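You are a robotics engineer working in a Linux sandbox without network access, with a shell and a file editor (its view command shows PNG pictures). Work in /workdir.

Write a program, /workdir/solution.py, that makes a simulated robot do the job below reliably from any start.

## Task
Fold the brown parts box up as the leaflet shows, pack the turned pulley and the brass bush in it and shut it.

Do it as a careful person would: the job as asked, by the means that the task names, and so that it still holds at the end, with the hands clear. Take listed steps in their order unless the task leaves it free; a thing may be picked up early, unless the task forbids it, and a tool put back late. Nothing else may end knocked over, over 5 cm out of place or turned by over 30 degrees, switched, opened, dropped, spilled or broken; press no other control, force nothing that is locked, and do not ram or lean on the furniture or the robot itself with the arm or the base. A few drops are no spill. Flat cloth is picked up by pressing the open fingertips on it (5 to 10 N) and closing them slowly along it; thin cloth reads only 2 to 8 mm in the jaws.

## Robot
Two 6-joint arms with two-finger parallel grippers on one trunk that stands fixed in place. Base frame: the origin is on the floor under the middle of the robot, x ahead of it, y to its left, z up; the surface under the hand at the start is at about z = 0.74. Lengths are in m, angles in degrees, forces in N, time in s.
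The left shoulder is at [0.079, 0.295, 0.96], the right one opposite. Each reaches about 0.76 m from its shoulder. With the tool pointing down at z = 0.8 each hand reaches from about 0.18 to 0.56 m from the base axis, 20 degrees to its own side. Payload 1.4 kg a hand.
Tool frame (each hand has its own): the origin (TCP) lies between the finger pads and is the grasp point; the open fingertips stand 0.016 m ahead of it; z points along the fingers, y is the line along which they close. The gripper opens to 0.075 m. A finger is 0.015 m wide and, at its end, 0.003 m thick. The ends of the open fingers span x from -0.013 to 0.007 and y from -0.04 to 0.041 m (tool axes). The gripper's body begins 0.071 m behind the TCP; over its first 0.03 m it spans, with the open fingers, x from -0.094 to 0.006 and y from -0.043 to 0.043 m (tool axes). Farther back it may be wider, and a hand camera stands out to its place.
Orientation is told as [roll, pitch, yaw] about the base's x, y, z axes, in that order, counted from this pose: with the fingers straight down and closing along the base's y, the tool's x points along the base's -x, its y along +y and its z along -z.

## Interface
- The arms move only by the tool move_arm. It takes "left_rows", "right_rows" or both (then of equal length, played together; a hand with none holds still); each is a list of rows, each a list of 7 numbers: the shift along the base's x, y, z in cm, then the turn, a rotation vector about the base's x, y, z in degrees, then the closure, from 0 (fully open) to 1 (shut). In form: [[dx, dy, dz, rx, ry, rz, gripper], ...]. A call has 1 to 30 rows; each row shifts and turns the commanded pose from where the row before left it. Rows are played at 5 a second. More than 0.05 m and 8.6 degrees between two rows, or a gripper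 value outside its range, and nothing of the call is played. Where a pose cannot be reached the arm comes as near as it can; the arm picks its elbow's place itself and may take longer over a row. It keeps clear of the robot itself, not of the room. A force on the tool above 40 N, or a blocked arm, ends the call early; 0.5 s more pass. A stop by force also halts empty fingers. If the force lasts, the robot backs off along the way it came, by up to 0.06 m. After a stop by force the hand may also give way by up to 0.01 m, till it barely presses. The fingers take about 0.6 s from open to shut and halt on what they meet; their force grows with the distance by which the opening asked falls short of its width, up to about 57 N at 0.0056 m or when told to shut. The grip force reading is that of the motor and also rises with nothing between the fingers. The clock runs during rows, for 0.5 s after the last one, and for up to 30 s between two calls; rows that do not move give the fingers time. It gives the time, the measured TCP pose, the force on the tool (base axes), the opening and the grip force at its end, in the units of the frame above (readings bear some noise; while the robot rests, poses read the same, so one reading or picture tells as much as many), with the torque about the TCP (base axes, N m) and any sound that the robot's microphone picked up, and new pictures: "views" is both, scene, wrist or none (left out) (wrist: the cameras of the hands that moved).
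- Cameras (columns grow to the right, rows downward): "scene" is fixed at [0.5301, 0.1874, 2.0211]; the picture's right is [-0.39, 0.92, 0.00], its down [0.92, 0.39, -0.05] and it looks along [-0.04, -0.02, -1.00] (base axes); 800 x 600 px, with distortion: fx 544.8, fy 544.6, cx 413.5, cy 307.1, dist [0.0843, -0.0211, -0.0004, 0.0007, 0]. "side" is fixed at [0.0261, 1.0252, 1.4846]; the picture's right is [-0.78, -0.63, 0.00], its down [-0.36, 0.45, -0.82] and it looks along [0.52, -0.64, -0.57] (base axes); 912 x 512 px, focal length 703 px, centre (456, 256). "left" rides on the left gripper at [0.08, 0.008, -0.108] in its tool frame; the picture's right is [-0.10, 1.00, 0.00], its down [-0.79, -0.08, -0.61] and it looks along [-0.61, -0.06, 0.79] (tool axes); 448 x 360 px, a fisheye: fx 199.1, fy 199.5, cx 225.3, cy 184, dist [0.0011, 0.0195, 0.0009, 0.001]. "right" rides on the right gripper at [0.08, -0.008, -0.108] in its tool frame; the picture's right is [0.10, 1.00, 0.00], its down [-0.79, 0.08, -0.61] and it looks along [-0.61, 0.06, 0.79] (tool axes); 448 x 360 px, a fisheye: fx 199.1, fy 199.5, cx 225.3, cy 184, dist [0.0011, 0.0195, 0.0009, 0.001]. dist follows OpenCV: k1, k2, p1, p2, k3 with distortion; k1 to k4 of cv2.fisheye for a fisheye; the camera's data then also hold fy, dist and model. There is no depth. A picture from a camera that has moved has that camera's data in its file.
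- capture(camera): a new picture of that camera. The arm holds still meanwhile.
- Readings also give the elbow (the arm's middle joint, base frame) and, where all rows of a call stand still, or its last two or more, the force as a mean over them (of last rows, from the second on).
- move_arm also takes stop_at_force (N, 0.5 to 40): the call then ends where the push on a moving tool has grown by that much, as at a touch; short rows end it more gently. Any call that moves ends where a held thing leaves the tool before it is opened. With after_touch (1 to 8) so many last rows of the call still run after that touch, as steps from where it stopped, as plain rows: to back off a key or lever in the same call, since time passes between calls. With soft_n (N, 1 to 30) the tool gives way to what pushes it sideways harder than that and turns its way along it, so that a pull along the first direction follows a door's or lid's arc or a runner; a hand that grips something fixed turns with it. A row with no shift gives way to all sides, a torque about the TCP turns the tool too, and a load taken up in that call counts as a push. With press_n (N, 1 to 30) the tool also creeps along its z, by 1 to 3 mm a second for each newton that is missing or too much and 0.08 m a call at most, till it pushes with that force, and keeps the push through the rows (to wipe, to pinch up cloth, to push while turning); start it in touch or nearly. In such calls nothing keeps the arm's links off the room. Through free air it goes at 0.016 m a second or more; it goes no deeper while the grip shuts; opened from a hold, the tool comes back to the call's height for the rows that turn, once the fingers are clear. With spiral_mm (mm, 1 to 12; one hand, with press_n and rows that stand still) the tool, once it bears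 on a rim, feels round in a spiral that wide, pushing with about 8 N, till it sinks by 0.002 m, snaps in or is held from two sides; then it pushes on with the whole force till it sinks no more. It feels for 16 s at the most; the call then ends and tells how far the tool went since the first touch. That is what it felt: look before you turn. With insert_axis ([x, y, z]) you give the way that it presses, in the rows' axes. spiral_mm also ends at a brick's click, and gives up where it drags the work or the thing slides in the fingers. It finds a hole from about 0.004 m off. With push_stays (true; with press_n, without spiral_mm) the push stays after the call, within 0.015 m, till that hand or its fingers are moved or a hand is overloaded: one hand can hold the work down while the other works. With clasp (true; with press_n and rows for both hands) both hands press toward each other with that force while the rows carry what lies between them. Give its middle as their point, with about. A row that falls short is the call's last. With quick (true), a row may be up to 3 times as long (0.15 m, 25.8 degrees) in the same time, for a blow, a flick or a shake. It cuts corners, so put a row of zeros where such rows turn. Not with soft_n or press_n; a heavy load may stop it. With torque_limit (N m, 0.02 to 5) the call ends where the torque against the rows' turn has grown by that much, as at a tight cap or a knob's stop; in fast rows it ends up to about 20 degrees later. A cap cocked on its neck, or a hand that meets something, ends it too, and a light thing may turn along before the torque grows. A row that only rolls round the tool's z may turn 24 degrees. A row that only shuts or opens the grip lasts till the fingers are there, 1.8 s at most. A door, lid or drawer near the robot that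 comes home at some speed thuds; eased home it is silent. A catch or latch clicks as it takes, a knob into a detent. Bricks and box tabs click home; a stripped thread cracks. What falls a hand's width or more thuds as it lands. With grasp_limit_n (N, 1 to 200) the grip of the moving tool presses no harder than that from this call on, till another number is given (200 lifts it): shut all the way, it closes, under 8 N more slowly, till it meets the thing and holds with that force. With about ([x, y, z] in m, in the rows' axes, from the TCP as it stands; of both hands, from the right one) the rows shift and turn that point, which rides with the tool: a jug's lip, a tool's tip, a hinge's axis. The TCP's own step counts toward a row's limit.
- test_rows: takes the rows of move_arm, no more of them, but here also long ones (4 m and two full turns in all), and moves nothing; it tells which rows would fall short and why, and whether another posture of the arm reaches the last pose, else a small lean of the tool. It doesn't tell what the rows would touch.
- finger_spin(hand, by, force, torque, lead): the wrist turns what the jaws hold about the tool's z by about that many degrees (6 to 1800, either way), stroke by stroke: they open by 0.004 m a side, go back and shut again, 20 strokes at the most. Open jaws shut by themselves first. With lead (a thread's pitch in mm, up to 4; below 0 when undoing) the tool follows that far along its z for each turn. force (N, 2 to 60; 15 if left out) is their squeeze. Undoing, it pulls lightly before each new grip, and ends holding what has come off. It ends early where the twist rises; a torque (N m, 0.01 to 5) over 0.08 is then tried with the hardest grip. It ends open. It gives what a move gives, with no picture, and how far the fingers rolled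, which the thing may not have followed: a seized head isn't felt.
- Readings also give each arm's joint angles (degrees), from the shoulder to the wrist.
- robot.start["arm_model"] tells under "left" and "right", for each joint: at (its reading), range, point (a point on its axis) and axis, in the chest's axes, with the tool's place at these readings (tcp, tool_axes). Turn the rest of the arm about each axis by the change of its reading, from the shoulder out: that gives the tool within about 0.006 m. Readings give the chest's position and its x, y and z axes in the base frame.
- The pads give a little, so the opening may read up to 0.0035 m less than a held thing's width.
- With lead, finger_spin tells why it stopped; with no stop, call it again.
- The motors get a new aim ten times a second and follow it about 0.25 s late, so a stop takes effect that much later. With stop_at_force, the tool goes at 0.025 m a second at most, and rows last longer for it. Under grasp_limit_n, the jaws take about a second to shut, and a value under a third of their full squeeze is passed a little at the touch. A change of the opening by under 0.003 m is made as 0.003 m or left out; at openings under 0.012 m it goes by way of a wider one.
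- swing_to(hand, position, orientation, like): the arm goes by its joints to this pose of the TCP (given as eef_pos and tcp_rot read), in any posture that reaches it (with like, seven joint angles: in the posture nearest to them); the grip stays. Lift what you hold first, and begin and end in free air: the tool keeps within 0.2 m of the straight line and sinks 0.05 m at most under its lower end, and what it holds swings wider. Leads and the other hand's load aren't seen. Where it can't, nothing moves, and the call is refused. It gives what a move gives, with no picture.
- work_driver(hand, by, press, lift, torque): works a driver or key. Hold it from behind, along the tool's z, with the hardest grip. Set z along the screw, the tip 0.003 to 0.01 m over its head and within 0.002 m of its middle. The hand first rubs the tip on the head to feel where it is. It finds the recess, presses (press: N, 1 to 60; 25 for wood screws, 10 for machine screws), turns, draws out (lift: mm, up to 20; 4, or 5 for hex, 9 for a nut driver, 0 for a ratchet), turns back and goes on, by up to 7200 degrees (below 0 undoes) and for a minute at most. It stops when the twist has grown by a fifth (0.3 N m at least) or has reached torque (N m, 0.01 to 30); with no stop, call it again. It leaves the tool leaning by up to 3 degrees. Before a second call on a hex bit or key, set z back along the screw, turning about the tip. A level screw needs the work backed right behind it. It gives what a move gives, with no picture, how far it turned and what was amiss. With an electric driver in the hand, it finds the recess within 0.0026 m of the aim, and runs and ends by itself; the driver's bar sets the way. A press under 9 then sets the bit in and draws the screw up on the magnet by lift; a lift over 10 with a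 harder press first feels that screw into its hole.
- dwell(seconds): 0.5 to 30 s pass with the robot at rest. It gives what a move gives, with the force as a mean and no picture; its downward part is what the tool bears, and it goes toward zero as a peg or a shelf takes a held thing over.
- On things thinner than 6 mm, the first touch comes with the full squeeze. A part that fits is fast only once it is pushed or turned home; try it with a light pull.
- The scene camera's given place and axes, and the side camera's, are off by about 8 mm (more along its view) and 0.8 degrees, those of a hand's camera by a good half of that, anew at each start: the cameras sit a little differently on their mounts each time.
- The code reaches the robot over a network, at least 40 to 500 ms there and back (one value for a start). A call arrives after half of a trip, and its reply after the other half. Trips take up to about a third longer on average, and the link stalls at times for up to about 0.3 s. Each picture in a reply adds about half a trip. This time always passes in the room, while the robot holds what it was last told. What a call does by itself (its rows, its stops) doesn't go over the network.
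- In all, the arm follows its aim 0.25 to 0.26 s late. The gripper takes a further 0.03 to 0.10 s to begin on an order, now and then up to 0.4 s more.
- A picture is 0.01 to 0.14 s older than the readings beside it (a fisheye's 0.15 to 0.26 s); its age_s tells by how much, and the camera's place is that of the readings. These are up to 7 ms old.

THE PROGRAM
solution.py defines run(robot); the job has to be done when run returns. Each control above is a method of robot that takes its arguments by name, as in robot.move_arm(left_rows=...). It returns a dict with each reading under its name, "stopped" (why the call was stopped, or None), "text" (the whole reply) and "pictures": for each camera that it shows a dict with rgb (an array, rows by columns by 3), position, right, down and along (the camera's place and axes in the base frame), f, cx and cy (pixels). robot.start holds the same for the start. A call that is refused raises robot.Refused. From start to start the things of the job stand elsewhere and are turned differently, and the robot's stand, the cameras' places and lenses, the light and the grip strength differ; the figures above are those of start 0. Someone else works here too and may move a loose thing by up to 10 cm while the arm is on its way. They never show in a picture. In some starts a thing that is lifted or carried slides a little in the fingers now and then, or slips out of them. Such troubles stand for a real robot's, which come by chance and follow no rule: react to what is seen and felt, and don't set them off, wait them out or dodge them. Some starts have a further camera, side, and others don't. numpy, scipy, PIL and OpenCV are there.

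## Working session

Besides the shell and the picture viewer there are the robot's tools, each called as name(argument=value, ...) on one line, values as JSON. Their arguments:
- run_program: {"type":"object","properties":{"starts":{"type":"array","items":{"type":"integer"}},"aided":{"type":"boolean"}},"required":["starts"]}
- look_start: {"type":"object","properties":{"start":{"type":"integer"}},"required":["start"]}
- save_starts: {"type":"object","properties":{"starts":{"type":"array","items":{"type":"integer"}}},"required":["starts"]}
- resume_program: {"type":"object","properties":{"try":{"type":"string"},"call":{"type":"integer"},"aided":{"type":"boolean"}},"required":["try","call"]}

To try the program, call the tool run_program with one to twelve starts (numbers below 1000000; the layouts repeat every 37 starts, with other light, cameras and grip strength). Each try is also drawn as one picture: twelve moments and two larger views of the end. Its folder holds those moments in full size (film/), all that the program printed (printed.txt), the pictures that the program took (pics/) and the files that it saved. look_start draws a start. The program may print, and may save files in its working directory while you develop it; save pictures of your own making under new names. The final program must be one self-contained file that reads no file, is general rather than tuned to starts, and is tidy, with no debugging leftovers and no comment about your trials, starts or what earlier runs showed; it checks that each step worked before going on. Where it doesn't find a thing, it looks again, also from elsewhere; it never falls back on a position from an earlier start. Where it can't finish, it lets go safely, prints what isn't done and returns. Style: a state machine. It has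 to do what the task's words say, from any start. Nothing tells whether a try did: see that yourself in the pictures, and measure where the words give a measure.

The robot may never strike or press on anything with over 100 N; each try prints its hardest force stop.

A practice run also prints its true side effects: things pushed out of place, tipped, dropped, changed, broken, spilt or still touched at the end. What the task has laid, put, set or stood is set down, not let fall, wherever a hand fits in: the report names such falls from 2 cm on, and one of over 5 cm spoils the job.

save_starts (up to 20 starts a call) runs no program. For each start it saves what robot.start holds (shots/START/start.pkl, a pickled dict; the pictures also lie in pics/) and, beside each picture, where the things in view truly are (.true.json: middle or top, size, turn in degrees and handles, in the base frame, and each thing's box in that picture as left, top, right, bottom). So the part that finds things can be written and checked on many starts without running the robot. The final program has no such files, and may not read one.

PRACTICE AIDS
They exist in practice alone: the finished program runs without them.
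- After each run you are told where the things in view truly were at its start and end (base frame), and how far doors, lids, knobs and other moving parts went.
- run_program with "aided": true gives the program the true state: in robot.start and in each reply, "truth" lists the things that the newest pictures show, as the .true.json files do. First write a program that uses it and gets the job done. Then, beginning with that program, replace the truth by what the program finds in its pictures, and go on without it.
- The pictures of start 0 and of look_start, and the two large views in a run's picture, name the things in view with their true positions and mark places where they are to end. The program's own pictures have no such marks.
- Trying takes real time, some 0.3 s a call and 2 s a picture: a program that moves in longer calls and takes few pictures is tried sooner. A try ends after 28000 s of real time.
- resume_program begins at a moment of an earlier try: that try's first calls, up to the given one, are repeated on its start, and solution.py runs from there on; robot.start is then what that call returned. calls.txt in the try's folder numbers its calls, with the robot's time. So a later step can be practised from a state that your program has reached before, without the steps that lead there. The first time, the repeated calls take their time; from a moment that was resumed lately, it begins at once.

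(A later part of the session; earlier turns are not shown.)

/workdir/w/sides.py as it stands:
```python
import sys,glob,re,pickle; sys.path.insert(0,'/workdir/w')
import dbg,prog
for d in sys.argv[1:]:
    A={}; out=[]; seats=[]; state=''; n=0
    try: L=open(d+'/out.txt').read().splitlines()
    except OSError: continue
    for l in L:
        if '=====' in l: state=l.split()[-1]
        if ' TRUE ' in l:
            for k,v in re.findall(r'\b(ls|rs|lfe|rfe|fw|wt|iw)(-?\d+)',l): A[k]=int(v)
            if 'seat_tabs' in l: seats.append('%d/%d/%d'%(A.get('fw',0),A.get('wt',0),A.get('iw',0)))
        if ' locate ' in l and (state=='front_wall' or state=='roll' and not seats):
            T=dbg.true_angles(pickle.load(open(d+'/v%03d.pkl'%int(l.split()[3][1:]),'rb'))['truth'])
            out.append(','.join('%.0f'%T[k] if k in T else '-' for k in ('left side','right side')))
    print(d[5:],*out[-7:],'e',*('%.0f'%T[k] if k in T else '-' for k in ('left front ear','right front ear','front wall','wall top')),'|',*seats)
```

```bash
cd /workdir; cat src/h_hands.py
```

```text
# ---------------------------------------------------------------- looking and handling

class Hands:
    """What the robot can do at the box and with the parts."""

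    def __init__(self, robot):
        self.room = Room()
        self.rig = Rig(robot, self.room)
        self.arms = self.rig.arms
        self.box = Tracker(self.arms)
        self.planner = self.station = None
        self.parts, self.packed, self.near_misses, self.futile = {}, {}, Counter(), []

    def go(self, hand, *poses, **options):
        self.rig.move(hand, [in_world(self.box.place, pose) for pose in poses], **options)

    def in_box(self, at):
        return (at - vec(*self.box.place[:2])) @ about_z(self.box.place[2])

    def reaches(self, hand, pose):
        return self.rig.margin_of(hand, in_world(self.box.place, pose)) > -4

    def tip(self, hand, point=TIP):
        return self.in_box(self.arms[hand].measured(point).at)

    def view(self, hand):
        return View(self.rig.picture(hand), self.arms[hand], View.AHEAD[self.room.on_table(View.AHEAD) > 10])

    def fly(self, hand, pose, rest=0):
        self.mind_the_box()
        self.rig.fly(hand, pose, rest)

    def park(self, *hands):
        self.mind_the_box()
        for hand in hands:
            self.rig.park(hand)

    def mind_the_box(self):
        if self.box.place is not None:
            self.rig.clutter = np.vstack([self.box.points(), *(at + 20 * Z for at in self.parts.values())])

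    def viewpoint(self, hand, at, tilts=(0, 15, 30), spin=0, lean=0):
        """The pose nearest to a world point that the hand can take."""
        arm = self.arms[hand]
        for near in sorted(at + grid(span(160, 32), span(224, 32), [0]), key=lambda near: norm(near - at)):
            for tilt in tilts:
                pose = outward(arm, near, tilt, spin, lean, 0)
                if self.rig.margin_of(hand, pose) > 15 and self.rig.apart(hand, pose) > 30:
                    return pose
        raise NoWay(f'the {hand} hand has no room to look')

    def look(self, hand, guesses=({},), at=vec(0, 30, 150)):
        """Finds the box from above a point of it, else from other places, else anywhere on the table."""
        views = []
        for shift in (0, 0, 0), (-60, 0, 50), (0, 0, 110):
            target = placed(self.box.place, [at])[0] + shift
            target = np.maximum(target, (0, -np.inf, self.box.points()[:, 2].max() + 50))
            self.fly(hand, self.viewpoint(hand, target), 3)
            views.append(self.view(hand))
            if self.box.locate(views[-1], guesses):
                return
        last = self.box.place
        for self.box.place in self.box.search(views + [View(self.rig.picture('scene'))]):
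            if any(self.box.locate(view, guesses) for view in views):
                return
        self.box.place = last
        raise Setback('the box does not show as expected')

    def above(self, hand, pose, height):
        """A world pose raised by a height, or by less where the arm's reach ends."""
        heights = np.linspace(height, .6 * height, 5)
        return raised(pose, max(heights, key=lambda z: min(self.rig.margin_of(hand, raised(pose, z)), 8)))

    def glance(self, hand, guesses):
        """Finds the box from where a hand is. A picture that surprises gives way to a second one."""
        place, angles = self.box.place, dict(self.box.angles)
        if self.box.locate(self.view(hand), guesses) and distance(self.box.place, place) < 12:
            return True
        self.box.place, self.box.angles = place, angles
        self.rig.wait(1)
        return self.box.locate(self.view(hand), guesses)

    def approach(self, hand, pose, height=100, guesses=({},)):
        """Goes above a pose at the box and makes sure that the box is still in its place, unless it is being held."""
        before = self.box.place
        pose = self.above(hand, in_world(before, pose), height)
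        self.fly(hand, pose, 3)
        if not self.glance(hand, guesses) and self.tip(other(hand))[2] > WALL_TOP + 10:
            self.look(hand)
            self.fly(hand, pose)
        if distance(self.box.place, before) > 25:
            raise Setback('the box has been moved')

    def hold(self, hand, pose, force=-18 * Z, height=100, guesses=({},)):
        self.approach(hand, pose, height, guesses)
        aim = self.come_down(hand, in_world(self.box.place, pose._replace(force=force)), 12)
        self.rig.move(hand, [raised(aim, 0, step=5), aim], rest=1)
        if norm((self.tip(hand) - pose.at) * (.5, .5, 1)) > 14:
            raise Setback(f'the {hand} hand has no hold on the box')

    def come_down(self, hand, pose, height):
        """Stops above a world pose, and gives the pose to aim at in order to arrive there."""
        above = raised(pose, height, step=12)
        self.rig.move(hand, [above], rest=1)
        return shifted(pose, *np.clip(above.at - self.arms[hand].measured(pose.point).at, -5, 5) * (1, 1, 0))

    def withdraw(self, hand, length=70):
        """Takes the force off and draws the fingers back the way they point, or up if there is no room for that."""
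        pose = self.arms[hand].aimed()
        ends = (pose._replace(at=pose.at + length * way, step=15) for way in (-pose.turn[:, 2], Z))
        self.rig.move(hand, [pose, max(ends, key=lambda end: min(self.rig.margin_of(hand, end), -8))])

    def let_go(self, hand):
        self.withdraw(hand)
        self.park(hand)

    # -------- moving the box

    def push_blank(self, goal):
        before = self.box.place
        (hand, tilt, spin), way, after = self.planner.push(before, goal, list(self.parts.values()), self.futile)
        poses = [outward(self.arms[hand], at, tilt, spin, opening=0)._replace(force=-2.5 * Z, step=10) for at in way]
        self.park(other(hand))
        self.fly(hand, self.above(hand, poses[0], 100), 3)
        if self.box.locate(self.view(hand), calibrate=True) and distance(self.box.place, before) > 12:
            return
        self.futile.append(way[0])
        self.rig.move(hand, [raised(poses[0], 25, step=15), raised(poses[0], 0, step=5), *poses], rest=1)
        course = (way[-1] - way[-2]) / norm(way[-1] - way[-2])
        lag = np.clip((way[-1] - self.arms[hand].measured().at) @ course, 0, 25)
        if self.rig.margin_of(hand, farther := shifted(poses[-1], *lag * course)) > 5 < lag:
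            self.rig.move(hand, [farther], rest=1)
        back = shifted(poses[-1], *-8 * course)
        self.rig.move(hand, [raised(back, 0), self.above(hand, back, 50)])
        self.box.place, self.box.anchor = after, None
        self.look(hand)
        if distance(self.box.place, before) > .4 * distance(after, before):
            self.futile.clear()

    def carry_box(self, goal):
        hand, sx, flip, places = self.planner.carry(self.box.place, goal, self.box.angles)
        self.park(other(hand))
        self.approach(hand, wall_pinch(sx, flip, 40), 80)
        self.go(hand, wall_pinch(sx, flip, 40))
        self.pinch_card(hand, wall_pinch(sx, flip))
        self.rig.move(hand, [in_world(place, wall_pinch(sx, flip, lift=1)) for place in places[1:]], rest=2)
        self.box.place = places[-1]
        self.go(hand, wall_pinch(sx, flip, 25))
        self.rig.move(hand, [self.above(hand, in_world(self.box.place, wall_pinch(sx, flip, 25)), 60)])
        self.look(hand)

    def pinch_card(self, hand, pose):
        self.go(hand, pose, rest=3)
        if not 1 < self.arms[hand].opening < 4.5:
            raise Setback(f'the {hand} hand has missed the card')

    def bring_to(self, station):
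        """Pushes the flat blank, or carries the box by a side, to where both hands can do a stage's work."""
        self.station = None
        for _ in range(14):
            if self.planner.suits(station, self.box.place, self.near_misses[station]):
                self.station = station
                return
            self.near_misses[station] += distance(self.box.place, self.planner.places[station]) < 70
            walled = all(self.box.angles[fold.name] > 70 for fold in SIDES.values())
            (self.carry_box if walled else self.push_blank)(self.planner.places[station])
        raise Setback('the box does not get to its place')

    # -------- folding

    def poke(self, hand, fold, top, push, grow=0):
        """Lifts a flat panel by its cut edge till the crease keeps it a little off the table."""
        self.go(hand, fold.beyond(11, 12, step=20), fold.beyond(7, 0), fold.beyond(7, 0, force=-3 * Z),
                fold.beyond(0, 0, force=-3 * Z - 2 * fold.out), fold.beyond(0, 0, force=-4 * Z - push * fold.out))
        lead = reached = 0
        for goal in top / 2, top * .8, *[top] * 5:
            poses = [fold.poke(angle, np.interp(angle, [33, 48], [push, 7]), min(1.5, angle / 15) + lead, grow)
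                     for angle in sweep(reached, goal, 4)[1:]]
            self.go(hand, *poses, rest=1)
            at = self.tip(hand, poses[-1].point)
            radius, angle = fold.polar(at)
            if radius < fold.length - 15:
                self.go(hand, fold.pose(at + 2 * Z, fold.POKE_LEAN), fold.beyond(25, at[2] + 2, step=12))
                return False
            if angle > top - 2:
                break
            lead, reached = lead + .08 * (goal - angle), goal
        self.rig.wait(4)
        self.go(hand, fold.poke(top, 3, 0, grow), fold.poke(.75 * top, 2, 0, grow), fold.poke(.5 * top, 1, 0, grow),
                fold.beyond(25, .7 * fold.length * sin(top), step=12))
        return angle > top - 10

    def fold_over(self, hand, fold):
        """Folds a panel from where it is far enough over to spring back to its place, and looks at the result."""
        start = self.box.angles[fold.name]
        self.park(hand)
        self.hold(other(hand), fold.holder, fold.holding)
        loose, self.box.angles = self.box.angles, {**self.box.angles, 'back wall': 0, 'lid': 0}
        if start < 25:
            self.approach(hand, fold.beyond(10, 0))
            any(self.poke(hand, fold, 33, fold.thrust + more) for more in (0, 2, 4))
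            self.go(hand, fold.beyond(9, 7, fold.lean, step=10), fold.beyond(7, 0, fold.lean, -3 * Z), rest=1)
            start, error = 9, Z * np.clip(self.tip(hand, fold.push(0).point)[2] - .3, -3, 3)
            entry = [fold.beyond(6, 1, fold.lean), fold.push(start, load=0)]
        else:
            entry, error = [fold.push(start, load=0, gap=15)], 0
            self.approach(hand, entry[0], 60)
        angles = np.r_[np.arange(start, 40, 6), np.arange(max(start, 40), fold.end, 8), fold.end]
        poses = entry + [fold.push(angle, start) for angle in angles]
        self.go(hand, *(pose._replace(at=pose.at + error) for pose in poses), rest=1)
        self.rig.wait(8)
        self.go(hand, *(fold.push(angle, load=0) for angle in np.linspace(fold.end, .6 * fold.end - 14, 6)))
        self.box.angles = {**loose, fold.name: springs_back_to(fold.end)}
        self.withdraw(hand)
        self.withdraw(other(hand))
        watcher = other(hand) if fold.end > 120 else hand
        self.park(other(watcher))
        self.look(watcher, between({fold.name: (0, 112)}), fold.hinge - 70 * fold.out + 150 * Z)
        return self.box.angles[fold.name]

    def turn_ear(self, sx, sy):
        """Turns an ear past its place, with a new pinch where the wrist's range ends, and looks at the result."""
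        hand, name, holder = SIDE_NAME[sx], ear_name(sx, sy), ear_holder(sx, sy)
        guesses = between({name: (-40, 104)}, 8)
        self.park(hand)
        self.hold(other(hand), holder, -8 * Z, guesses=guesses)
        while (start := self.box.angles[name]) < EAR_IN:
            angles = sweep(start, 148 if sy > 0 else 140, 4)
            counts = {flip: np.cumprod([self.reaches(hand, ear_pinch(sx, sy, angle, flip)) for angle in angles]).sum()
                      for flip in (1, -1)}
            flip = max(counts, key=counts.get)
            end = angles[max(counts[flip] - 1, 0)]
            rest = springs_back_to(end)
            if rest < max(start, 0) + 5:
                raise NoWay(f'the {hand} hand cannot turn the {name}')
            self.approach(hand, ear_pinch(sx, sy, start, flip, 45), 75)
            self.go(hand, ear_pinch(sx, sy, start, flip, 45))
            self.go(other(hand), holder._replace(force=-18 * Z))
            self.pinch_card(hand, ear_pinch(sx, sy, start, flip))
            self.go(hand, *(ear_pinch(sx, sy, angle, flip) for angle in sweep(start, end, 7)), rest=1)
            self.rig.wait(8)
            self.box.angles[name] = rest
            self.go(hand, *(ear_pinch(sx, sy, angle, flip) for angle in sweep(end, rest, 7)),
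                    ear_pinch(sx, sy, rest, flip, side=92))
            self.go(hand, ear_pinch(sx, sy, rest, flip, 25, side=90))
            self.go(other(hand), holder)
            self.go(hand, ear_pinch(sx, sy, rest, flip, 25, 50, side=90))
        self.withdraw(other(hand))
        self.park(hand)
        self.approach(other(hand), holder, guesses=guesses)
        return self.box.angles[name]

    # -------- the parts

    def spot_part(self, view, part, middle, reach):
        """The part's place if it shows clearly in this view."""
        def allowed(points):
            return (self.room.on_table(points) > 5) & (self.room.from_leaflet(points) > 30)

        at, clarity = find_part(view, part, middle, reach, allowed)
        return at if clarity > .37 else None

    def find(self, part):
        """Looks for a part where it was last seen, then over the table's right half and the box."""
        spots = [self.parts[part.name]] if part.name in self.parts else []
        self.park('left')
        for at in spots + [vec(350, -250), vec(520, -200), vec(400, 0), vec(280, -100)]:
            self.fly('right', self.viewpoint('right', at + Z * max(150, self.box.points()[:, 2].max() + 40)), 3)
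            found = self.spot_part(self.view('right'), part, at, 170)
            if found is not None:
                self.parts[part.name] = found
                return found
        self.parts.pop(part.name, None)
        raise Setback(f'the {part.name} is nowhere to be seen')

    def inside(self, at):
        return bool(np.all(abs(self.in_box(at)[:2]) < (75, 45)))

    def grip_in_box(self, part):
        """The pose, if there is one, in which the fingers fit between a part, the walls and the other part."""
        at, opening = self.in_box(self.parts[part.name]), part.flange + 10
        for heading, room in (0, 54 - abs(at[1] - 2)), (90, 88 - abs(at[0])):
            pose = part_in_box(part, at, heading=heading)._replace(opening=opening)
            tips = at + np.outer((-.5, .5), pose.turn[:, 1] * opening)
            if room > opening / 2 + 17 and all(norm(tips - taken).min() > 36 for taken in self.packed.values()):
                return in_world(self.box.place, pose)
        return None

    def grip_for(self, part, tilts):
        """The first tilt with which the open fingers reach a part, and the pose that is clearest of other things."""
        at = self.parts[part.name]
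        heading = azimuth(self.arms['right'], at)
        if self.inside(at) and (pose := self.grip_in_box(part)):
            return PACKING_TILT, pose
        others = np.vstack([self.box.points(), *(place for name, place in self.parts.items() if name != part.name)])
        at = at + X * np.clip(TRUNK_FRONT + 35 - at[0], 0, 6)
        for tilt in tilts:
            turns = [pointing(heading + spin, tilt=tilt) for spin in (0, 25, -25, 50, -50, 80, -80)]
            poses = [Pose(at + vec(*5 * turn[:2, 2], part.grip), turn, FULL_OPENING, step=8) for turn in turns]
            poses = [pose for pose in poses if min(self.rig.margin_of('right', raised(pose, z)) for z in (0, 60)) > 5]
            if poses:
                return tilt, max(poses, key=lambda pose: min(45, *(
                    norm(others - pose.at - y * pose.turn[:, 1]).min() for y in (-42, 42))))
        raise Setback(f'the {part.name} is out of reach')

    def pick(self, part, tilts):
        self.find(part)
        for _ in range(4):
            tilt, pose = self.grip_for(part, tilts)
            self.fly('right', raised(pose, 60), 3)
            found = self.spot_part(self.view('right'), part, pose.at, 130)
            if found is not None and norm(found - self.parts[part.name]) < 9:
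                break
            self.find(part)
        else:
            raise Setback(f'the {part.name} does not stay in its place')
        pose = self.come_down('right', pose, 20)
        self.rig.move('right', [pose], rest=1)
        self.rig.move('right', [pose._replace(opening=0)], rest=4, grasp_limit_n=20)
        self.rig.move('right', [pose._replace(opening=0)], rest=1, grasp_limit_n=200)
        if abs(self.arms['right'].opening - part.width) > 5 and abs(self.arms['right'].opening - part.flange) > 3:
            raise Setback(f'the fingers have missed the {part.name}')
        self.rig.carrying = True
        del self.parts[part.name]
        return tilt, pose._replace(opening=0)

    def set_down(self, part, start, end, height):
        """Carries the held part from one world pose to another at a height, and lets it go there."""
        arm = self.arms['right']
        self.rig.move('right', [raised(start, height, step=15)])
        self.rig.move('right', [raised(end, height + start.at[2] - end.at[2], step=25)], rest=1)
        if arm.opening < part.width - 8:
            raise Setback(f'the {part.name} has slipped out of the fingers')
        end = self.come_down('right', end, 15)
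        self.rig.move('right', [end._replace(force=-1.5 * Z, step=4)], rest=1)
        self.rig.carrying = False
        opening = arm.opening + 12
        self.rig.move('right', [end._replace(opening=opening)], rest=2)
        self.rig.move('right', [raised(end, height, opening=opening, step=15)])
        self.parts[part.name] = end.at * (1, 1, 0)

    def put_aside(self, part, area):
        tilt, start = self.pick(part, (PACKING_TILT, 5, 25, -10, 35, -20, -28, 42, 48))
        spot = self.planner.spot(area, start.at, tilt, self.parts.values())
        self.set_down(part, start, outward(self.arms['right'], spot + part.grip * Z, tilt, opening=0), 30)
```

```bash
cd /workdir; ls runs/119_start3808/ | grep -E "s_(40|41|49|50|51|52)"; cat > w/cfg.py <<'E'
TRACE=['seat_tabs'];PEEK=['seat_tabs'];GO=('roll',);PEEKGO=('roll',);CAM='scene';MAXSET=1;RESUME='/workdir/runs/119_start3808/s_408.pkl';STOP='wings'
E
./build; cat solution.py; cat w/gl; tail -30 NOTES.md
```

```text
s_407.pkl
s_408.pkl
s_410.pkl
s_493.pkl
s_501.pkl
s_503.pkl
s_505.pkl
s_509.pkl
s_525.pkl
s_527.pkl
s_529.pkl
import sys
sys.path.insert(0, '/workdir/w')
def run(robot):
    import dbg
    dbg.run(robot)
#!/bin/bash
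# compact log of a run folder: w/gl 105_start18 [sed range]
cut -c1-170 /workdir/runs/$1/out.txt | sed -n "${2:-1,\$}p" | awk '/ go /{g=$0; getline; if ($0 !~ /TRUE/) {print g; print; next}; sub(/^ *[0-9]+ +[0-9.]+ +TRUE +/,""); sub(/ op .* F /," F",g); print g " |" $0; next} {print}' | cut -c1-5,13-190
```

resume_program(try="119_start3808", call=408, aided=true)

```text
start 3808: the program ran to its end; ended at 1073 s after 90 calls; force stops 0; side effects: none; picture: runs/120_start3808/film.png
truly, at the start (base frame, m): brown parts box middle [0.468, 0.214, 0.741], turned 114.0 degrees; turned pulley middle [0.583, -0.033, 0.748], turned -139.0 degrees; brown parts box inside top [0.467, 0.213, 0.743], turned 114.0 degrees; brass bush middle [0.368, -0.065, 0.749], turned -128.0 degrees; brown parts box right back ear middle [0.339, 0.287, 0.741], turned to 0.0 degrees (shut 90.0, open 0.0); brown parts box right side middle [0.418, 0.324, 0.741], turned to -0.0 degrees (shut 90.0, open 0.0); brown parts box back wall middle [0.386, 0.176, 0.741], turned to -0.0 degrees (shut 90.0, open 0.0); brown parts box right lid wing middle [0.261, 0.238, 0.741], turned to 0.0 degrees (shut 90.0, open 0.0); brown parts box lid middle [0.308, 0.141, 0.741], turned to -0.0 degrees (shut 90.0, open 0.0); brown parts box right front ear middle [0.498, 0.36, 0.741], turned to -0.0 degrees (shut 90.0, open 0.0); brown parts box front wall middle [0.551, 0.252, 0.741], turned to -0.0 degrees (shut 90.0, open 0.0); brown parts box wall top middle [0.58, 0.265, 0.741], turned to -0.0 degrees (shut 90.0, open 0.0); brown parts box lid flap middle [0.234, 0.108, 0.741], turned to -0.0 degrees (shut 90.0, open 0.0); brown parts box left back ear middle [0.438, 0.068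, 0.741], turned to 0.0 degrees (shut 90.0, open 0.0); brown parts box left side middle [0.518, 0.104, 0.741], turned to -0.0 degrees (shut 90.0, open 0.0); brown parts box left lid wing middle [0.35, 0.042, 0.741], turned to 0.0 degrees (shut 90.0, open 0.0)
truly, at the end (base frame, m): brown parts box middle [0.389, -0.002, 0.742], turned 19.0 degrees; turned pulley middle [0.576, -0.262, 0.748], turned -161.0 degrees; brown parts box inside top [0.389, 0.0, 0.743], turned 19.0 degrees; brass bush middle [0.516, -0.222, 0.749], turned -155.0 degrees; brown parts box wall top middle [0.408, -0.057, 0.8], turned to 79.9 degrees (shut 90.0, open 0.0); brown parts box left front ear middle [0.349, -0.077, 0.771], turned to 89.6 degrees (shut 90.0, open 0.0); brown parts box front wall middle [0.409, -0.06, 0.771], turned to 89.6 degrees (shut 90.0, open 0.0); brown parts box inner wall middle [0.407, -0.054, 0.772], turned to 99.3 degrees (shut 90.0, open 0.0); brown parts box left side middle [0.302, -0.032, 0.771], turned to 88.8 degrees (shut 90.0, open 0.0); brown parts box right front ear middle [0.468, -0.037, 0.771], turned to 89.6 degrees (shut 90.0, open 0.0); brown parts box left back ear middle [0.311, 0.034, 0.771], turned to 88.0 degrees (shut 90.0, open 0.0); brown parts box right side middle [0.476, 0.028, 0.771], turned to 88.8 degrees (shut 90.0, open 0.0); brown parts box right back ear middle [0.429, 0.075, 0.771], turned to 87.2 degrees (shut 90.0, open 0.0); brown parts box lid flap middle [0.306, 0.241, 0.742], turned to -0.0 degrees (shut 90.0, open 0.0); brown parts box back wall middle [0.36, 0.084, 0.742], turned to -0.0 degrees (shut 90.0, open 0.0); leaflet middle [0.281, 0.675, 0.873], turned -47.0 degrees
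truly, parts that move: brown parts box right back ear turns from 90 (shut) to 0 (open) degrees: 0 at the start, -42.5 to 147.7 on the way, 87.2 at the end; brown parts box right side turns from 90 (shut) to 0 (open) degrees: -0 at the start, -0 to 150.7 on the way, 88.8 at the end; brown parts box back wall turns from 90 (shut) to 0 (open) degrees: -0 at the start, -0.8 to 2.5 on the way, -0 at the end; brown parts box right lid wing turns from 90 (shut) to 0 (open) degrees: 0 at the start, -0.1 to 0.5 on the way, 0.5 at the end; brown parts box lid turns from 90 (shut) to 0 (open) degrees: -0 at the start, -0.1 to 0.7 on the way, 0.2 at the end; brown parts box right front ear turns from 90 (shut) to 0 (open) degrees: -0 at the start, -42.5 to 139.5 on the way, 89.6 at the end; brown parts box front wall turns from 90 (shut) to 0 (open) degrees: -0 at the start, -0.9 to 90.6 on the way, 89.6 at the end; brown parts box wall top turns from 90 (shut) to 0 (open) degrees: -0 at the start, -0 to 97.1 on the way, 79.9 at the end
The box is folded, packed and shut.
```

```bash
cd /workdir; cut -c1-170 runs/120_start3808/out.txt | awk '/ go /{g=$0; getline; if ($0 !~ /TRUE/) {print g; print; next}; sub(/^ *[0-9]+ +[0-9.]+ +TRUE +/,""); print g " |" $0; next} {print}' | cut -c1-5,13-190
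```

```text
 408 ===== roll
 410 locate v1 r OK  m135 c0.01 s0.00 [401.1 1.9 379.3] mv [-0.8 -0.1 -0.2] err [12.1 3.9 0.4] | fw50 wt36 | T fw51 wt46
 412 locate v2 l OK  m191 c0.01 s0.00 [399.9 -0.7 379.1] mv [-1.1 -2.6 -0.2] err [10.9 1.3 0.2]
 416  go r [10.0 -159.0 53.7] miss [0.6 -0.1 1.8] op 54.7 /0 F [0.2 -0.7 1.2] |[389.0 -2.0 18.8]  ls85 lfe83 rfe84 lbe88 rbe87 fw51 wt46 iw1
 418  go r [10.0 -129.8 73.3] miss [-0.7 14.7 3.0] op 54.7 /0 F [2.1 -0.9 -0.8] |fw53
 420  go r [10.0 -105.7 78.6] miss [-2.4 13.9 -0.6] op 54.7 /0 F [3.1 -0.6 0.2] |ls84 rs84 lfe85 rfe86 fw65 wt50
 422  go r [10.0 -84.7 76.1] miss [-2.2 10.8 -0.2] op 54.7 /0 F [1.4 -1.0 -0.2] |lfe87 rfe87 fw74 wt55
 424  go r [10.0 -69.2 68.7] miss [-2.3 8.3 -0.4] op 54.7 /0 F [-0.5 -0.6 1.7] |fw79 wt64 iw3
 426  go r [10.0 -57.7 59.3] miss [-2.6 4.4 -0.1] op 54.7 /0 F [-0.4 -0.5 3.5] |lfe90 rfe89 fw82 wt73 iw6
 428  go r [10.0 -45.6 51.7] miss [-2.2 -2.3 4.3] op 44.2 /2 F [-1.0 -1.0 5.2] |lfe95 rfe95 fw84 wt77 iw8
 430  go r [10.0 -44.6 42.4] miss [-2.4 -1.3 10.9] op 44.5 /4 F [-0.6 -0.8 8.9] |ls86 rs86 lfe99 rfe98 fw86 iw10
 432  go r [10.0 -44.6 61.8] miss [-1.6 5.8 4.1] op 50.7 /1 F [-2.9 -2.0 0.8] |tilt3 lfe92 rfe92 fw89 wt62 iw4 bw2
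 434  go r [10.0 -43.0 47.0] miss [-0.4 0.4 4.3] op 50.3 /1 F [0.2 0.0 3.4] |ls88 rs88 lfe89 rfe89 fw86 wt83 iw7 bw-0
 436  go r [10.0 -43.7 40.6] miss [-1.0 -1.5 -0.2] op 47.6 /1 F [-1.9 -0.1 5.3] |ls90 rs90 wt93 iw13
 438  STOPPED stopped in row 1 (right hand): the held thing left the tool; the commanded pose is now the measured one
 439  go r [10.0 -45.2 35.3] miss [-0.1 -2.2 2.8] op 42.2 /1 F [0.8 0.9 4.9] |wt91 iw25
 441  go r [10.0 -48.0 30.1] miss [0.2 -2.7 6.3] op 35.4 /1 F [-2.7 1.7 5.4] |wt90 iw36
 443  go r [10.0 -50.8 27.6] miss [0.7 -2.5 7.1] op 26.5 /2 F [-3.1 1.3 4.9] |fw88 wt97 iw44
 445  STOPPED stopped in row 1 (right hand): the held thing left the tool; the commanded pose is now the measured one
 446  go r [10.0 -53.5 26.1] miss [0.3 -2.2 8.5] op 20.7 /3 F [0.8 3.6 2.5] |iw55
 448  STOPPED stopped in row 1 (right hand): the held thing left the tool; the commanded pose is now the measured one
 449  go r [10.0 -55.8 25.2] miss [0.1 -1.7 9.6] op 17.0 /6 F [0.1 3.8 2.6] |iw64
 451  go r [10.0 -45.5 9.0] miss [3.2 1.1 7.5] op 36.4 /0 F [-3.0 0.1 2.1] |wt96 iw52
 452 seat_tabs
 453   go r [10.0 -48.5 9.0] miss [3.4 -0.0 4.6] op 29.9 /1 F [3.2 1.7 1.1] |wt97 iw59
 455   go r [10.0 -50.5 9.0] miss [3.4 0.1 4.6] op 25.5 /4 F [3.2 2.0 2.1] |iw64
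 457   STOPPED stopped in row 4 (right hand): the held thing left the tool; the commanded pose is now the measured one
 458   go r [10.0 -52.5 9.0] miss [3.5 0.3 7.0] op 21.8 /2 F [-0.3 -0.1 0.5] |wt80 iw84
 460   STOPPED stopped in row 4 (right hand): the held thing left the tool; the commanded pose is now the measured one
 461   go r [10.0 -54.5 9.0] miss [3.3 1.5 6.9] op 18.4 /3 F [-1.2 -0.0 0.0] |wt79 iw90
 463   go r [10.0 -56.5 9.0] miss [3.8 1.1 7.5] op 15.6 /12 F [2.0 1.4 1.7] |wt74 iw97
 465   go r [10.0 -58.0 9.0] miss [3.5 0.1 7.3] op 9.2 /9 F [2.7 0.2 0.1] |ls88 rs88 fw90 wt70 iw110
 467   go r [10.0 -58.0 9.0] miss [3.6 -0.1 7.3] op 8.5 /60 F [3.4 1.2 0.5] |
 469   go r [10.0 -58.0 14.3] miss [3.6 -0.1 1.7] op 8.5 /59 F [0.4 1.4 3.0] |
 471   go r [10.0 -58.0 14.0] miss [3.5 -0.3 0.9] op 8.5 /59 F [-1.0 0.1 13.7] |
 473   go r [10.0 -58.0 14.9] miss [3.6 -0.1 1.6] op 8.5 /59 F [-1.8 1.4 -2.6] |
 475   go r [10.0 -51.5 14.9] miss [0.4 -0.3 1.2] op 24.5 /0 F [-3.5 -1.0 0.3] |iw109
 477   go r [10.0 -51.5 22.0] miss [-0.1 -0.4 -0.8] op 24.5 /0 F [0.1 0.6 -0.6] |
 479   go r [10.0 -58.0 22.0] miss [-1.1 0.1 -1.1] op 9.2 /12 F [1.5 2.3 -0.1] |wt72
 481   go r [10.0 -58.0 18.9] miss [-1.3 -0.2 1.2] op 9.2 /13 F [-1.0 0.5 7.9] |iw108
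 483   go r [10.0 -58.0 18.1] miss [-1.6 -0.5 1.5] op 9.2 /13 F [0.2 0.8 12.5] |wt74 iw106
 485   TEXT heard: click, click
 485   go r [10.0 -58.0 17.6] miss [-1.7 -0.6 0.2] op 8.8 /35 F [0.8 0.9 19.3] |wt80 iw100
 487   go r [10.0 -58.0 17.8] miss [-1.2 -0.3 0.9] op 8.8 /35 F [-1.3 -0.4 4.5] |
 489   go r [10.0 -51.5 17.8] miss [0.0 -0.6 1.6] op 23.8 /0 F [-3.2 -1.2 0.2] |iw99
 491  TRUE seat_tabs   
 492  go r [10.0 -51.5 90.0] miss [3.6 0.3 -2.5] op 23.8 /0 F [-0.3 0.1 -0.7] |
 497 locate v3 r OK  m158 c0.01 s0.00 [400.8 -0.4 379.4] mv [0.9 0.3 0.3] err [11.8 1.6 0.5] | fw90 wt82 iw98 | T fw90 wt80 iw99
 497 ===== wings
 498 TRUE stop   
 498 END setbacks {} real 107 s cpu 12 s
```

```bash
cd /workdir; for f in runs/{09[5-9],1[01]?}_start*/out.txt; do awk -v f=$f '/=====/{s=$NF} /heard/{printf "%s:%s:", s,$1; for(i=5;i<=NF;i++) printf "%s",$i; printf "  "} END{print " <" substr(f,6,14)}' $f; done | cut -c1-200; grep -n "heard" src/*.py; python3 w/sides.py runs/119_* runs/115_* 2>/dev/null | cut -d'|' -f1,2 | sed 's/ .* | / | /'
```

```text
 <095_start0/out
roll:351:click,click   <095_start12/ou
roll:418:click,click   <095_start14/ou
roll:376:click,click   <095_start22/ou
 <095_start29/ou
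roll:458:click,click   <095_start34/ou
roll:370:click,click   <095_start4/out
 <095_start6/out
roll:342:click,click   <095_start7/out
roll:383:click,click   <095_start8/out
 <096_start8/out
roll:351:click,click   <097_start0/out
roll:331:click,click   <097_start10/ou
roll:359:click,click   <097_start11/ou
roll:348:click,click   <097_start15/ou
roll:346:click,click   <097_start16/ou
roll:349:click,click   <097_start17/ou
roll:405:click,click   <097_start18/ou
roll:352:click,click   <097_start19/ou
roll:348:click,click   <097_start20/ou
roll:351:click,click   <097_start29/ou
roll:350:click,click   <097_start3/out
roll:376:click,click   <097_start6/out
 <098_start18/ou
 <099_start18/ou
 <100_start18/ou
 <101_start18/ou
 <102_start18/ou
 <103_start18/ou
 <104_start18/ou
 <105_start18/ou
 <106_start18/ou
 <107_start18/ou
roll:377:click,click   <108_start18/ou
roll:351:click,click   <108_start21/ou
roll:372:click,click   <108_start23/ou
roll:358:click,click   <108_start25/ou
roll:396:click,click   <108_start26/ou
roll:355:click,click   <108_start27/ou
roll:373:click,click   <108_start28/ou
roll:403:click,click   <108_start30/ou
roll:384:click,click   <108_start33/ou
roll:382:click,click   <108_start35/ou
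roll:389:click,click   <108_start36/ou
roll:368:click,click   <108_start39/ou
 <109_start25/ou
 <110_start25/ou
roll:352:click,click   <112_start3700/
roll:365:click,click   <112_start3703/
roll:357:click,click   <112_start3706/
roll:422:click,click   <112_start3709/
roll:362:click,click   <112_start3712/
roll:404:click,click   <112_start3715/
roll:391:click,click   <112_start3718/
roll:355:click,click   <112_start3721/
roll:370:click,click   <112_start3726/
roll:394:click,click   <112_start3729/
roll:383:click,click   <112_start3732/
roll:399:click,click   <112_start3735/
 <113_start3729/
 <114_start3712/
roll:382:click,click   <115_start3738/
roll:378:click,click   <115_start3739/
roll:362:click,click   <115_start3742/
roll:382:click,click   <115_start3747/
roll:356:click,click   <115_start3748/
roll:346:click,click   <115_start3749/
 <115_start3750/
roll:367:click,click   <115_start3753/
roll:372:click,click   <115_start3755/
roll:360:click,click   <115_start3766/
roll:391:click,click   <115_start3767/
roll:445:click,click   <115_start3769/
roll:433:click,click   <116_start3750/
 <117_start3750/
roll:412:click,click   <118_start3750/
roll:390:click,click   <119_start3778/
roll:353:click,click   <119_start3781/
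roll:352:click,click   <119_start3782/
roll:379:click,click   <119_start3787/
roll:388:click,click   <119_start3788/
roll:351:click,click   <119_start3791/
roll:381:click,click   <119_start3793/
roll:337:click,click   <119_start3794/
roll:397:click,click   <119_start3796/
roll:395:click,click   <119_start3798/
roll:405:click,click   <119_start3805/
roll:510:click,click   <119_start3808/
src/e_rig.py:29:        self.carrying, self.heard, self.slack = False, '', set()
src/e_rig.py:35:        self.heard += ''.join(line for line in reply['text'].splitlines() if line.startswith('heard'))
src/j_job.py:222:        self.rig.heard = ''
src/j_job.py:231:        return 'click' in self.rig.heard
src/j_job.py:236:            if self.rig.heard.count('click') < 2 and self.tip('right')[2] > 6:
119_start3778 | 90/78/101 90/80/99
119_start3781 | 90/80/99
119_start3782 | 90/81/98
119_start3787 | 90/69/109 90/80/99
119_start3788 | 90/80/99
119_start3791 | 90/80/99
119_start3793 | 88/72/90 90/80/99
119_start3794 | 90/81/98
119_start3796 | 88/70/91 90/80/99
119_start3798 | 90/80/99
119_start3805 | 90/80/99
119_start3808 | 88/74/86 88/71/90 90/75/104
115_start3738 | 88/70/90 88/72/88 90/80/99
115_start3739 | 90/81/98
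115_start3742 | 90/81/99
115_start3747 | 90/70/17 89/96/54 89/80/99
115_start3748 | 90/80/99
115_start3749 | 90/80/99
115_start3750 | 11/118/9 0/151/5 6/154/23
115_start3753 | 90/80/99
115_start3755 | 90/80/99
115_start3766 | 90/80/99
115_start3767 | 88/72/89 90/80/99
115_start3769 | 90/80/99
```

```bash
cd /workdir; w/sm 13; sed -n '/===== clear/,/===== place/p' runs/119_start3778/out.txt | cut -c1-200
```

```text
119_start3778 last check_lid push 2 carry 3 seat 2 FAIL 0 633 1330.7 real 1146 s cpu 90 s
    54 clear STOPPED stopped in row 2 (right hand): the force on the tool passed its limit at 40 N (the readings are from after the stop) 
    54 clear SETBACK stopped in row 2 (right hand): the force on the tool passed its limit at 40 N (the readings are from after the stop) @ clear:1839 put_aside:1721 pick:1698 move:90 >p[552.0 -236.0 8.0] b[270.0 -33.0 9.0]
119_start3781 last check_lid push 1 carry 4 seat 1 FAIL 0 598 1349.9 real 1145 s cpu 86 s
119_start3782 last check_lid push 2 carry 3 seat 1 FAIL 0 596 1303.3 real 1092 s cpu 86 s
119_start3787 last check_lid push 2 carry 4 seat 2 FAIL 0 624 1418.8 real 1176 s cpu 91 s
119_start3788 last check_lid push 4 carry 5 seat 1 FAIL 0 633 1394.2 real 1169 s cpu 94 s
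119_start3791 last check_lid push 1 carry 4 seat 1 FAIL 0 594 1270.8 real 1086 s cpu 88 s
119_start3793 last check_lid push 2 carry 4 seat 2 FAIL 0 630 1361.5 real 1116 s cpu 91 s
119_start3794 last check_lid push 2 carry 4 seat 1 FAIL 0 585 1420.0 real 1185 s cpu 91 s
119_start3796 last check_lid push 5 carry 4 seat 2 FAIL 0 644 1352.6 real 1181 s cpu 98 s
119_start3798 last check_lid push 4 carry 4 seat 1 FAIL 1 640 1372.5 real 1174 s cpu 94 s
    56 clear STOPPED stopped in row 5 (right hand): the held thing left the tool 
    56 clear SETBACK the part slipped out of the fingers @ clear:1839 put_aside:1723 set_down:1709 move:902 play:878 >b[418.0 -92.0 9.0]
119_start3805 last check_lid push 7 carry 4 seat 1 FAIL 0 649 1440.1 real 1190 s cpu 99 s
    624 shut STOPPED stopped in row 3 (right hand): the held thing left the tool 
119_start3808 last roll push 10 carry 4 seat 11 FAIL 0 589 1294.8 real 1063 s cpu 89 s
    493 roll SETBACK the tabs have not clicked home @ roll:1926 >
    516 roll SETBACK the jaws have missed the rolled wall @ roll:1922 <genexpr>:1922 seat_tabs:1951 >wt88 iw92
    540 roll SETBACK the jaws have missed the rolled wall @ roll:1922 <genexpr>:1922 seat_tabs:1951 >wt89 iw90
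    564 roll SETBACK the jaws have missed the rolled wall @ roll:1922 <genexpr>:1922 seat_tabs:1951 >
    588 roll SETBACK the jaws have missed the rolled wall @ roll:1922 <genexpr>:1922 seat_tabs:1951 >
120_start3808 last wings push 0 carry 0 seat 1 FAIL 0 498 1071.6 real 107 s cpu 12 s
  29   69.2 ===== clear
  29   69.2 spot v15 pulley none 0.07 [633.0 -112.1] err [266.0 6.9]
  29   69.2 spot v16 pulley none 0.27 [620.0 57.6] err [253.0 176.6]
  29   69.2 spot v17 pulley OK 0.65 [357.2 -122.7] err [-9.8 -3.7]
  29   69.2 spot v18 bush none 0.00 [399.7 -120.2] err [130.7 -87.2]
  29   69.2 spot v19 bush none 0.00 [399.7 -120.2] err [130.7 -87.2]
  29   69.2 spot v20 bush OK 0.59 [259.5 -35.3] err [-9.5 -2.3]
  29   69.2 pick pulley (15,5,25,-10,35,-20,-28,42,48)
  32   84.0  spot v21 pulley OK 0.63 [355.3 -120.2] err [-11.7 -1.2]
  34   86.8  spot v22 pulley OK 0.77 [357.1 -117.7] err [-9.9 1.3]
  38   94.0 set_down pulley [358.6 -119.1 4.0] [540.0 -240.0 4.0] 30
  45  102.7  TRUE set_down [409.0 167.0 -129.7]   p[552.0 -236.0 8.0] b[269.0 -33.0 9.0]
  45  102.7 pick bush (15,5,25,-10,35,-20,-28,42,48)
  48  107.3  spot v23 bush OK 0.52 [258.9 -31.6] err [-10.1 1.4]
  50  110.1  spot v24 bush OK 0.66 [257.8 -28.9] err [-11.2 4.1]
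  54  117.8  STOPPED stopped in row 2 (right hand): the force on the tool passed its limit at 40 N (the readings are from after the stop); the commanded pose is now the measured one
  54  117.8 SETBACK stopped in row 2 (right hand): the force on the tool passed its limit at 40 N (the readings are from after the stop); the commanded pose is now the measured one @ enter:1765 clear:
  55  117.8 TRUE setback    p[552.0 -236.0 8.0] b[270.0 -33.0 9.0]
  55  117.8 back_off
  62  127.5 ===== clear
  62  127.5 pick bush (15,5,25,-10,35,-20,-28,42,48)
  65  131.5  spot v25 bush OK 0.42 [260.8 -32.2] err [-9.2 0.8]
  67  134.3  spot v26 bush OK 0.64 [261.0 -29.8] err [-9.0 3.2]
  71  142.4 set_down bush [264.0 -29.1 8.5] [330.0 -360.0 8.5] 30
  78  152.5  TRUE set_down    p[552.0 -236.0 8.0] b[341.0 -358.0 9.0]
  78  152.5 ===== place
```

```bash
cd /workdir; sed -n 1694,1700p runs/119_start3778/prog_used.txt; sed -n 48,58p runs/119_start3778/calls.txt; cat src/e_rig.py; ls runs/119_start3778 | grep -E "^s_(2|3|4|5|6)[0-9]\."
```

```text
            raise Setback(f'the {part.name} does not stay in its place')
        pose = self.come_down('right', pose, 20)
        self.rig.move('right', [pose], rest=1)
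        self.rig.move('right', [pose._replace(opening=0)], rest=4, grasp_limit_n=20)
        self.rig.move('right', [pose._replace(opening=0)], rest=1, grasp_limit_n=200)
        if abs(self.arms['right'].opening - part.width) > 5 and abs(self.arms['right'].opening - part.flange) > 3:
            raise Setback(f'the fingers have missed the {part.name}')
48 107.3 s capture
49 110.1 s move_arm
50 110.2 s capture
51 111.9 s move_arm
52 113.2 s move_arm
53 117.0 s move_arm
54 117.8 s move_arm
55 117.9 s capture
56 119.4 s move_arm
57 120.9 s move_arm
58 122.7 s move_arm
# ---------------------------------------------------------------- moving

def raised(pose, height, **changes):
    return pose._replace(at=pose.at + height * Z, force=NO_FORCE, **changes)


def shifted(pose, *shift):
    return pose._replace(at=pose.at + shift)


def azimuth(arm, at):
    return atan2(at[..., 1] - arm.root[1], at[..., 0] - arm.root[0])


def outward(arm, at, tilt=0, spin=0, lean=0, opening=None):
    """A world pose in which the hand faces away from its shoulder, or is spun or leant from there."""
    heading = azimuth(arm, at)
    ahead, aside = about_z(heading).T[:2]
    turn = rotation(cross(ahead, Z) * tilt) @ pointing(heading + spin, lean, aside)
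    return Pose(at, turn, opening)


class Rig:
    """Plays the moves of both arms and finds free ways for them."""

    def __init__(self, robot, room):
        self.robot, self.room = robot, room
        self.arms = {hand: Arm(hand, robot.start) for hand in HANDS}
        self.carrying, self.heard, self.slack = False, '', set()
        self.clutter = np.empty((0, 3))

    def take(self, reply):
        for arm in self.arms.values():
            arm.read(reply)
        self.heard += ''.join(line for line in reply['text'].splitlines() if line.startswith('heard'))
        if reply.get('stopped'):
            self.slack = set(HANDS)
            for arm in self.arms.values():
                arm.forget_command()
        return reply

    def play(self, hand, steps, rest=0, resumes=4, **options):
        """Sends steps as rows. A hand whose command a stop has reset takes up its last aim again."""
        arm, steps = self.arms[hand], steps + steps[-1:] * rest
        hands, self.slack = self.slack | {hand}, set()
        rows, origins = {name: [] for name in hands}, []
        for number, step in enumerate(steps):
            moves = {name: self.arms[name].row(step if name == hand else self.arms[name].aim) for name in hands}
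            parts = int(max(max(norm(move[:3]) / 4.9, norm(move[3:]) / 8.5) for move in moves.values())) + 1
            origins += [number] * parts
            for name, move in moves.items():
                grip = float(np.clip(1 - self.arms[name].aim.opening / FULL_OPENING, 0, 1))
                rows[name] += [[*map(float, move / parts), grip]] * parts
        for first in range(0, len(origins), 30):
            chunk = {name + '_rows': rows[name][first:first + 30] for name in hands}
            reply = self.take(self.robot.move_arm(**chunk, views='none', **options))
            if reply['stopped']:
                nearest = min(origins[first:first + 30], key=lambda number: norm(steps[number].joints - arm.joints))
                arm.aim = steps[nearest]
                if 'held thing' in reply['stopped'] and self.carrying:
                    raise Setback('the part slipped out of the fingers')
                if 'held thing' not in reply['stopped'] or not resumes:
                    raise Setback(reply['stopped'])
                return self.play(hand, steps[nearest:], 0, resumes - 1, **options)
            if 'out of reach' in reply['text']:
                self.resync(hand)
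                raise NoWay(f'the {hand} arm fell short')

    def resync(self, hand):
        """Makes the robot's command and this program's record of it agree again, if need be a little farther out."""
        arm = self.arms[hand]
        for shift in (0, 0, 0), (15, 0, 5), (30, 0, 20), (0, 0, 40):
            position, R = arm.reading[0] + shift, arm.reading[1]
            S = R @ DOWN
            angles = atan2(S[2, 1], S[2, 2]), atan2(-S[2, 0], np.hypot(*S[:2, 0])), atan2(S[1, 0], S[0, 0])
            arm.command, arm.heading_on = (position, R), np.zeros(6)
            arm.aim = arm.aim._replace(joints=arm.solve(position, R, arm.joints, arm.chain)[0], force=NO_FORCE)
            with suppress(self.robot.Refused):
                return self.take(self.robot.swing_to(hand=hand, position=((position + TABLE_TOP) / 1e3).tolist(),
                                                     orientation=list(map(float, angles))))
        arm.aim = arm.aim._replace(joints=arm.joints)
        arm.forget_command()

    def move(self, hand, poses, rest=0, **options):
        self.play(hand, self.arms[hand].steps(poses), rest, **options)

    def wait(self, seconds):
        self.take(self.robot.dwell(seconds=seconds))

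    def picture(self, camera):
        return self.robot.capture(camera=camera)['pictures'][camera]

    def margin(self, hand, tcp, R):
        """How many mm TCP poses are from the arm's limits, the trunk and the leaflet; and the balls round the arm."""
        _, balls, margin = self.arms[hand].posture(tcp, R)
        return np.minimum(margin, self.room.gap(balls) - 10), balls

    def margin_of(self, hand, pose):
        return self.margin(hand, pose.at - pose.turn @ pose.point, pose.turn)[0]

    def partner_balls(self, hand):
        partner = self.arms[other(hand)]
        return partner.unfold(*partner.command)[1]

    def apart(self, hand, pose):
        balls = self.margin(hand, pose.at - pose.turn @ pose.point, pose.turn)[1]
        return gap_between(balls, self.partner_balls(hand))

    def clearance(self, hand, way):
        """The least distance to the other arm, the room and the clutter at each of these joint angles."""
        tcp, R = map(np.array, zip(*(self.arms[hand].true(joints)[:2] for joints in way)))
        margin, balls = self.margin(hand, tcp, R)
        apart = gap_between(balls, self.partner_balls(hand)) - 10
        tips = np.stack([tcp + R @ (TIP + (0, y, 0)) for y in (-38, 0, 38)], 1)
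        lowest = np.concatenate([tips, balls[:, 1:9], balls[:, 10:12]], 1)
        floor = lowest[..., 2].min(1) - 10
        if len(self.clutter):
            floor = np.minimum(floor, norm(lowest[:, :, None] - self.clutter).min((1, 2)) - 15)
        return np.minimum(np.minimum(margin + 10, apart), floor)

    def fly(self, hand, pose, rest=0):
        """Goes to a world pose in free air: up, across by the joints, and down."""
        arm = self.arms[hand]
        start, end = arm.aim.joints, arm.joints_for(pose)
        enough = min(25, *self.clearance(hand, [start, end]) - 4)
        best = -np.inf, None
        for vias in self.detours(arm, arm.aimed(pose.point), pose, start, end):
            stops = [start, *vias, end]
            way = [a + (b - a) * part for a, b in zip(stops, stops[1:]) if abs(b - a).max() > .01
                   for part in np.linspace(0, 1, int(abs(b - a).max() / 6) + 2)[1:]] or [end]
            best = max(best, (self.clearance(hand, way).min(), way), key=lambda entry: entry[0])
            if best[0] >= enough:
                break
        if best[0] < min(enough, 5):
            raise NoWay(f'the {hand} hand finds no free way')
        openings = [arm.aim.opening] * (len(best[1]) // 3) + [arm.aim.opening if pose.opening is None else pose.opening]
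        self.play(hand, [Step(joints, openings[min(k, len(openings) - 1)], NO_FORCE, pose.point)
                         for k, joints in enumerate(best[1])], rest)

    def detours(self, arm, here, there, start, end):
        """Lists of joint angles to pass on the way, the shortest first."""
        def joints(pose, near=None):
            margin = arm.posture(pose.at - pose.turn @ pose.point, pose.turn)[2]
            return [arm.joints_for(pose, near)] if margin > 0 else []

        yield []
        spin = np.eye(6)[5] * (end[5] - start[5])
        for height in 110, 170, 240, 310:
            up, down = (joints(raised(pose, max(0, height - pose.at[2])), near) or [near]
                        for pose, near in ((here, start), (there, end)))
            yield from (up + down, up + [up[0] + spin] + down, up + [down[0] - spin] + down)
            for x, share in product((270, 340), (.5, 1, 0)):
                at = vec(x, here.at[1] + share * (there.at[1] - here.at[1]), height + 30)
                yield up + joints(outward(arm, at, 10)) + down

    def park(self, hand):
        """Takes a hand to its own side, as far from the work as the leaflet allows."""
        def merit(pose):
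            away = norm((self.clutter - pose.at)[:, :2]).min(initial=200)
            return min(self.margin_of(hand, pose), 40) + .15 * away - .05 * pose.at[2] - .02 * abs(pose.at[1])

        side = 1 if hand == 'left' else -1
        self.fly(hand, max((outward(self.arms[hand], vec(x, side * y, z), opening=0) for z in (170, 290)
                            for x, y in ((290, 300), (250, 350), (240, 420), (200, 490))), key=merit))


s_29.pkl
s_62.pkl
```

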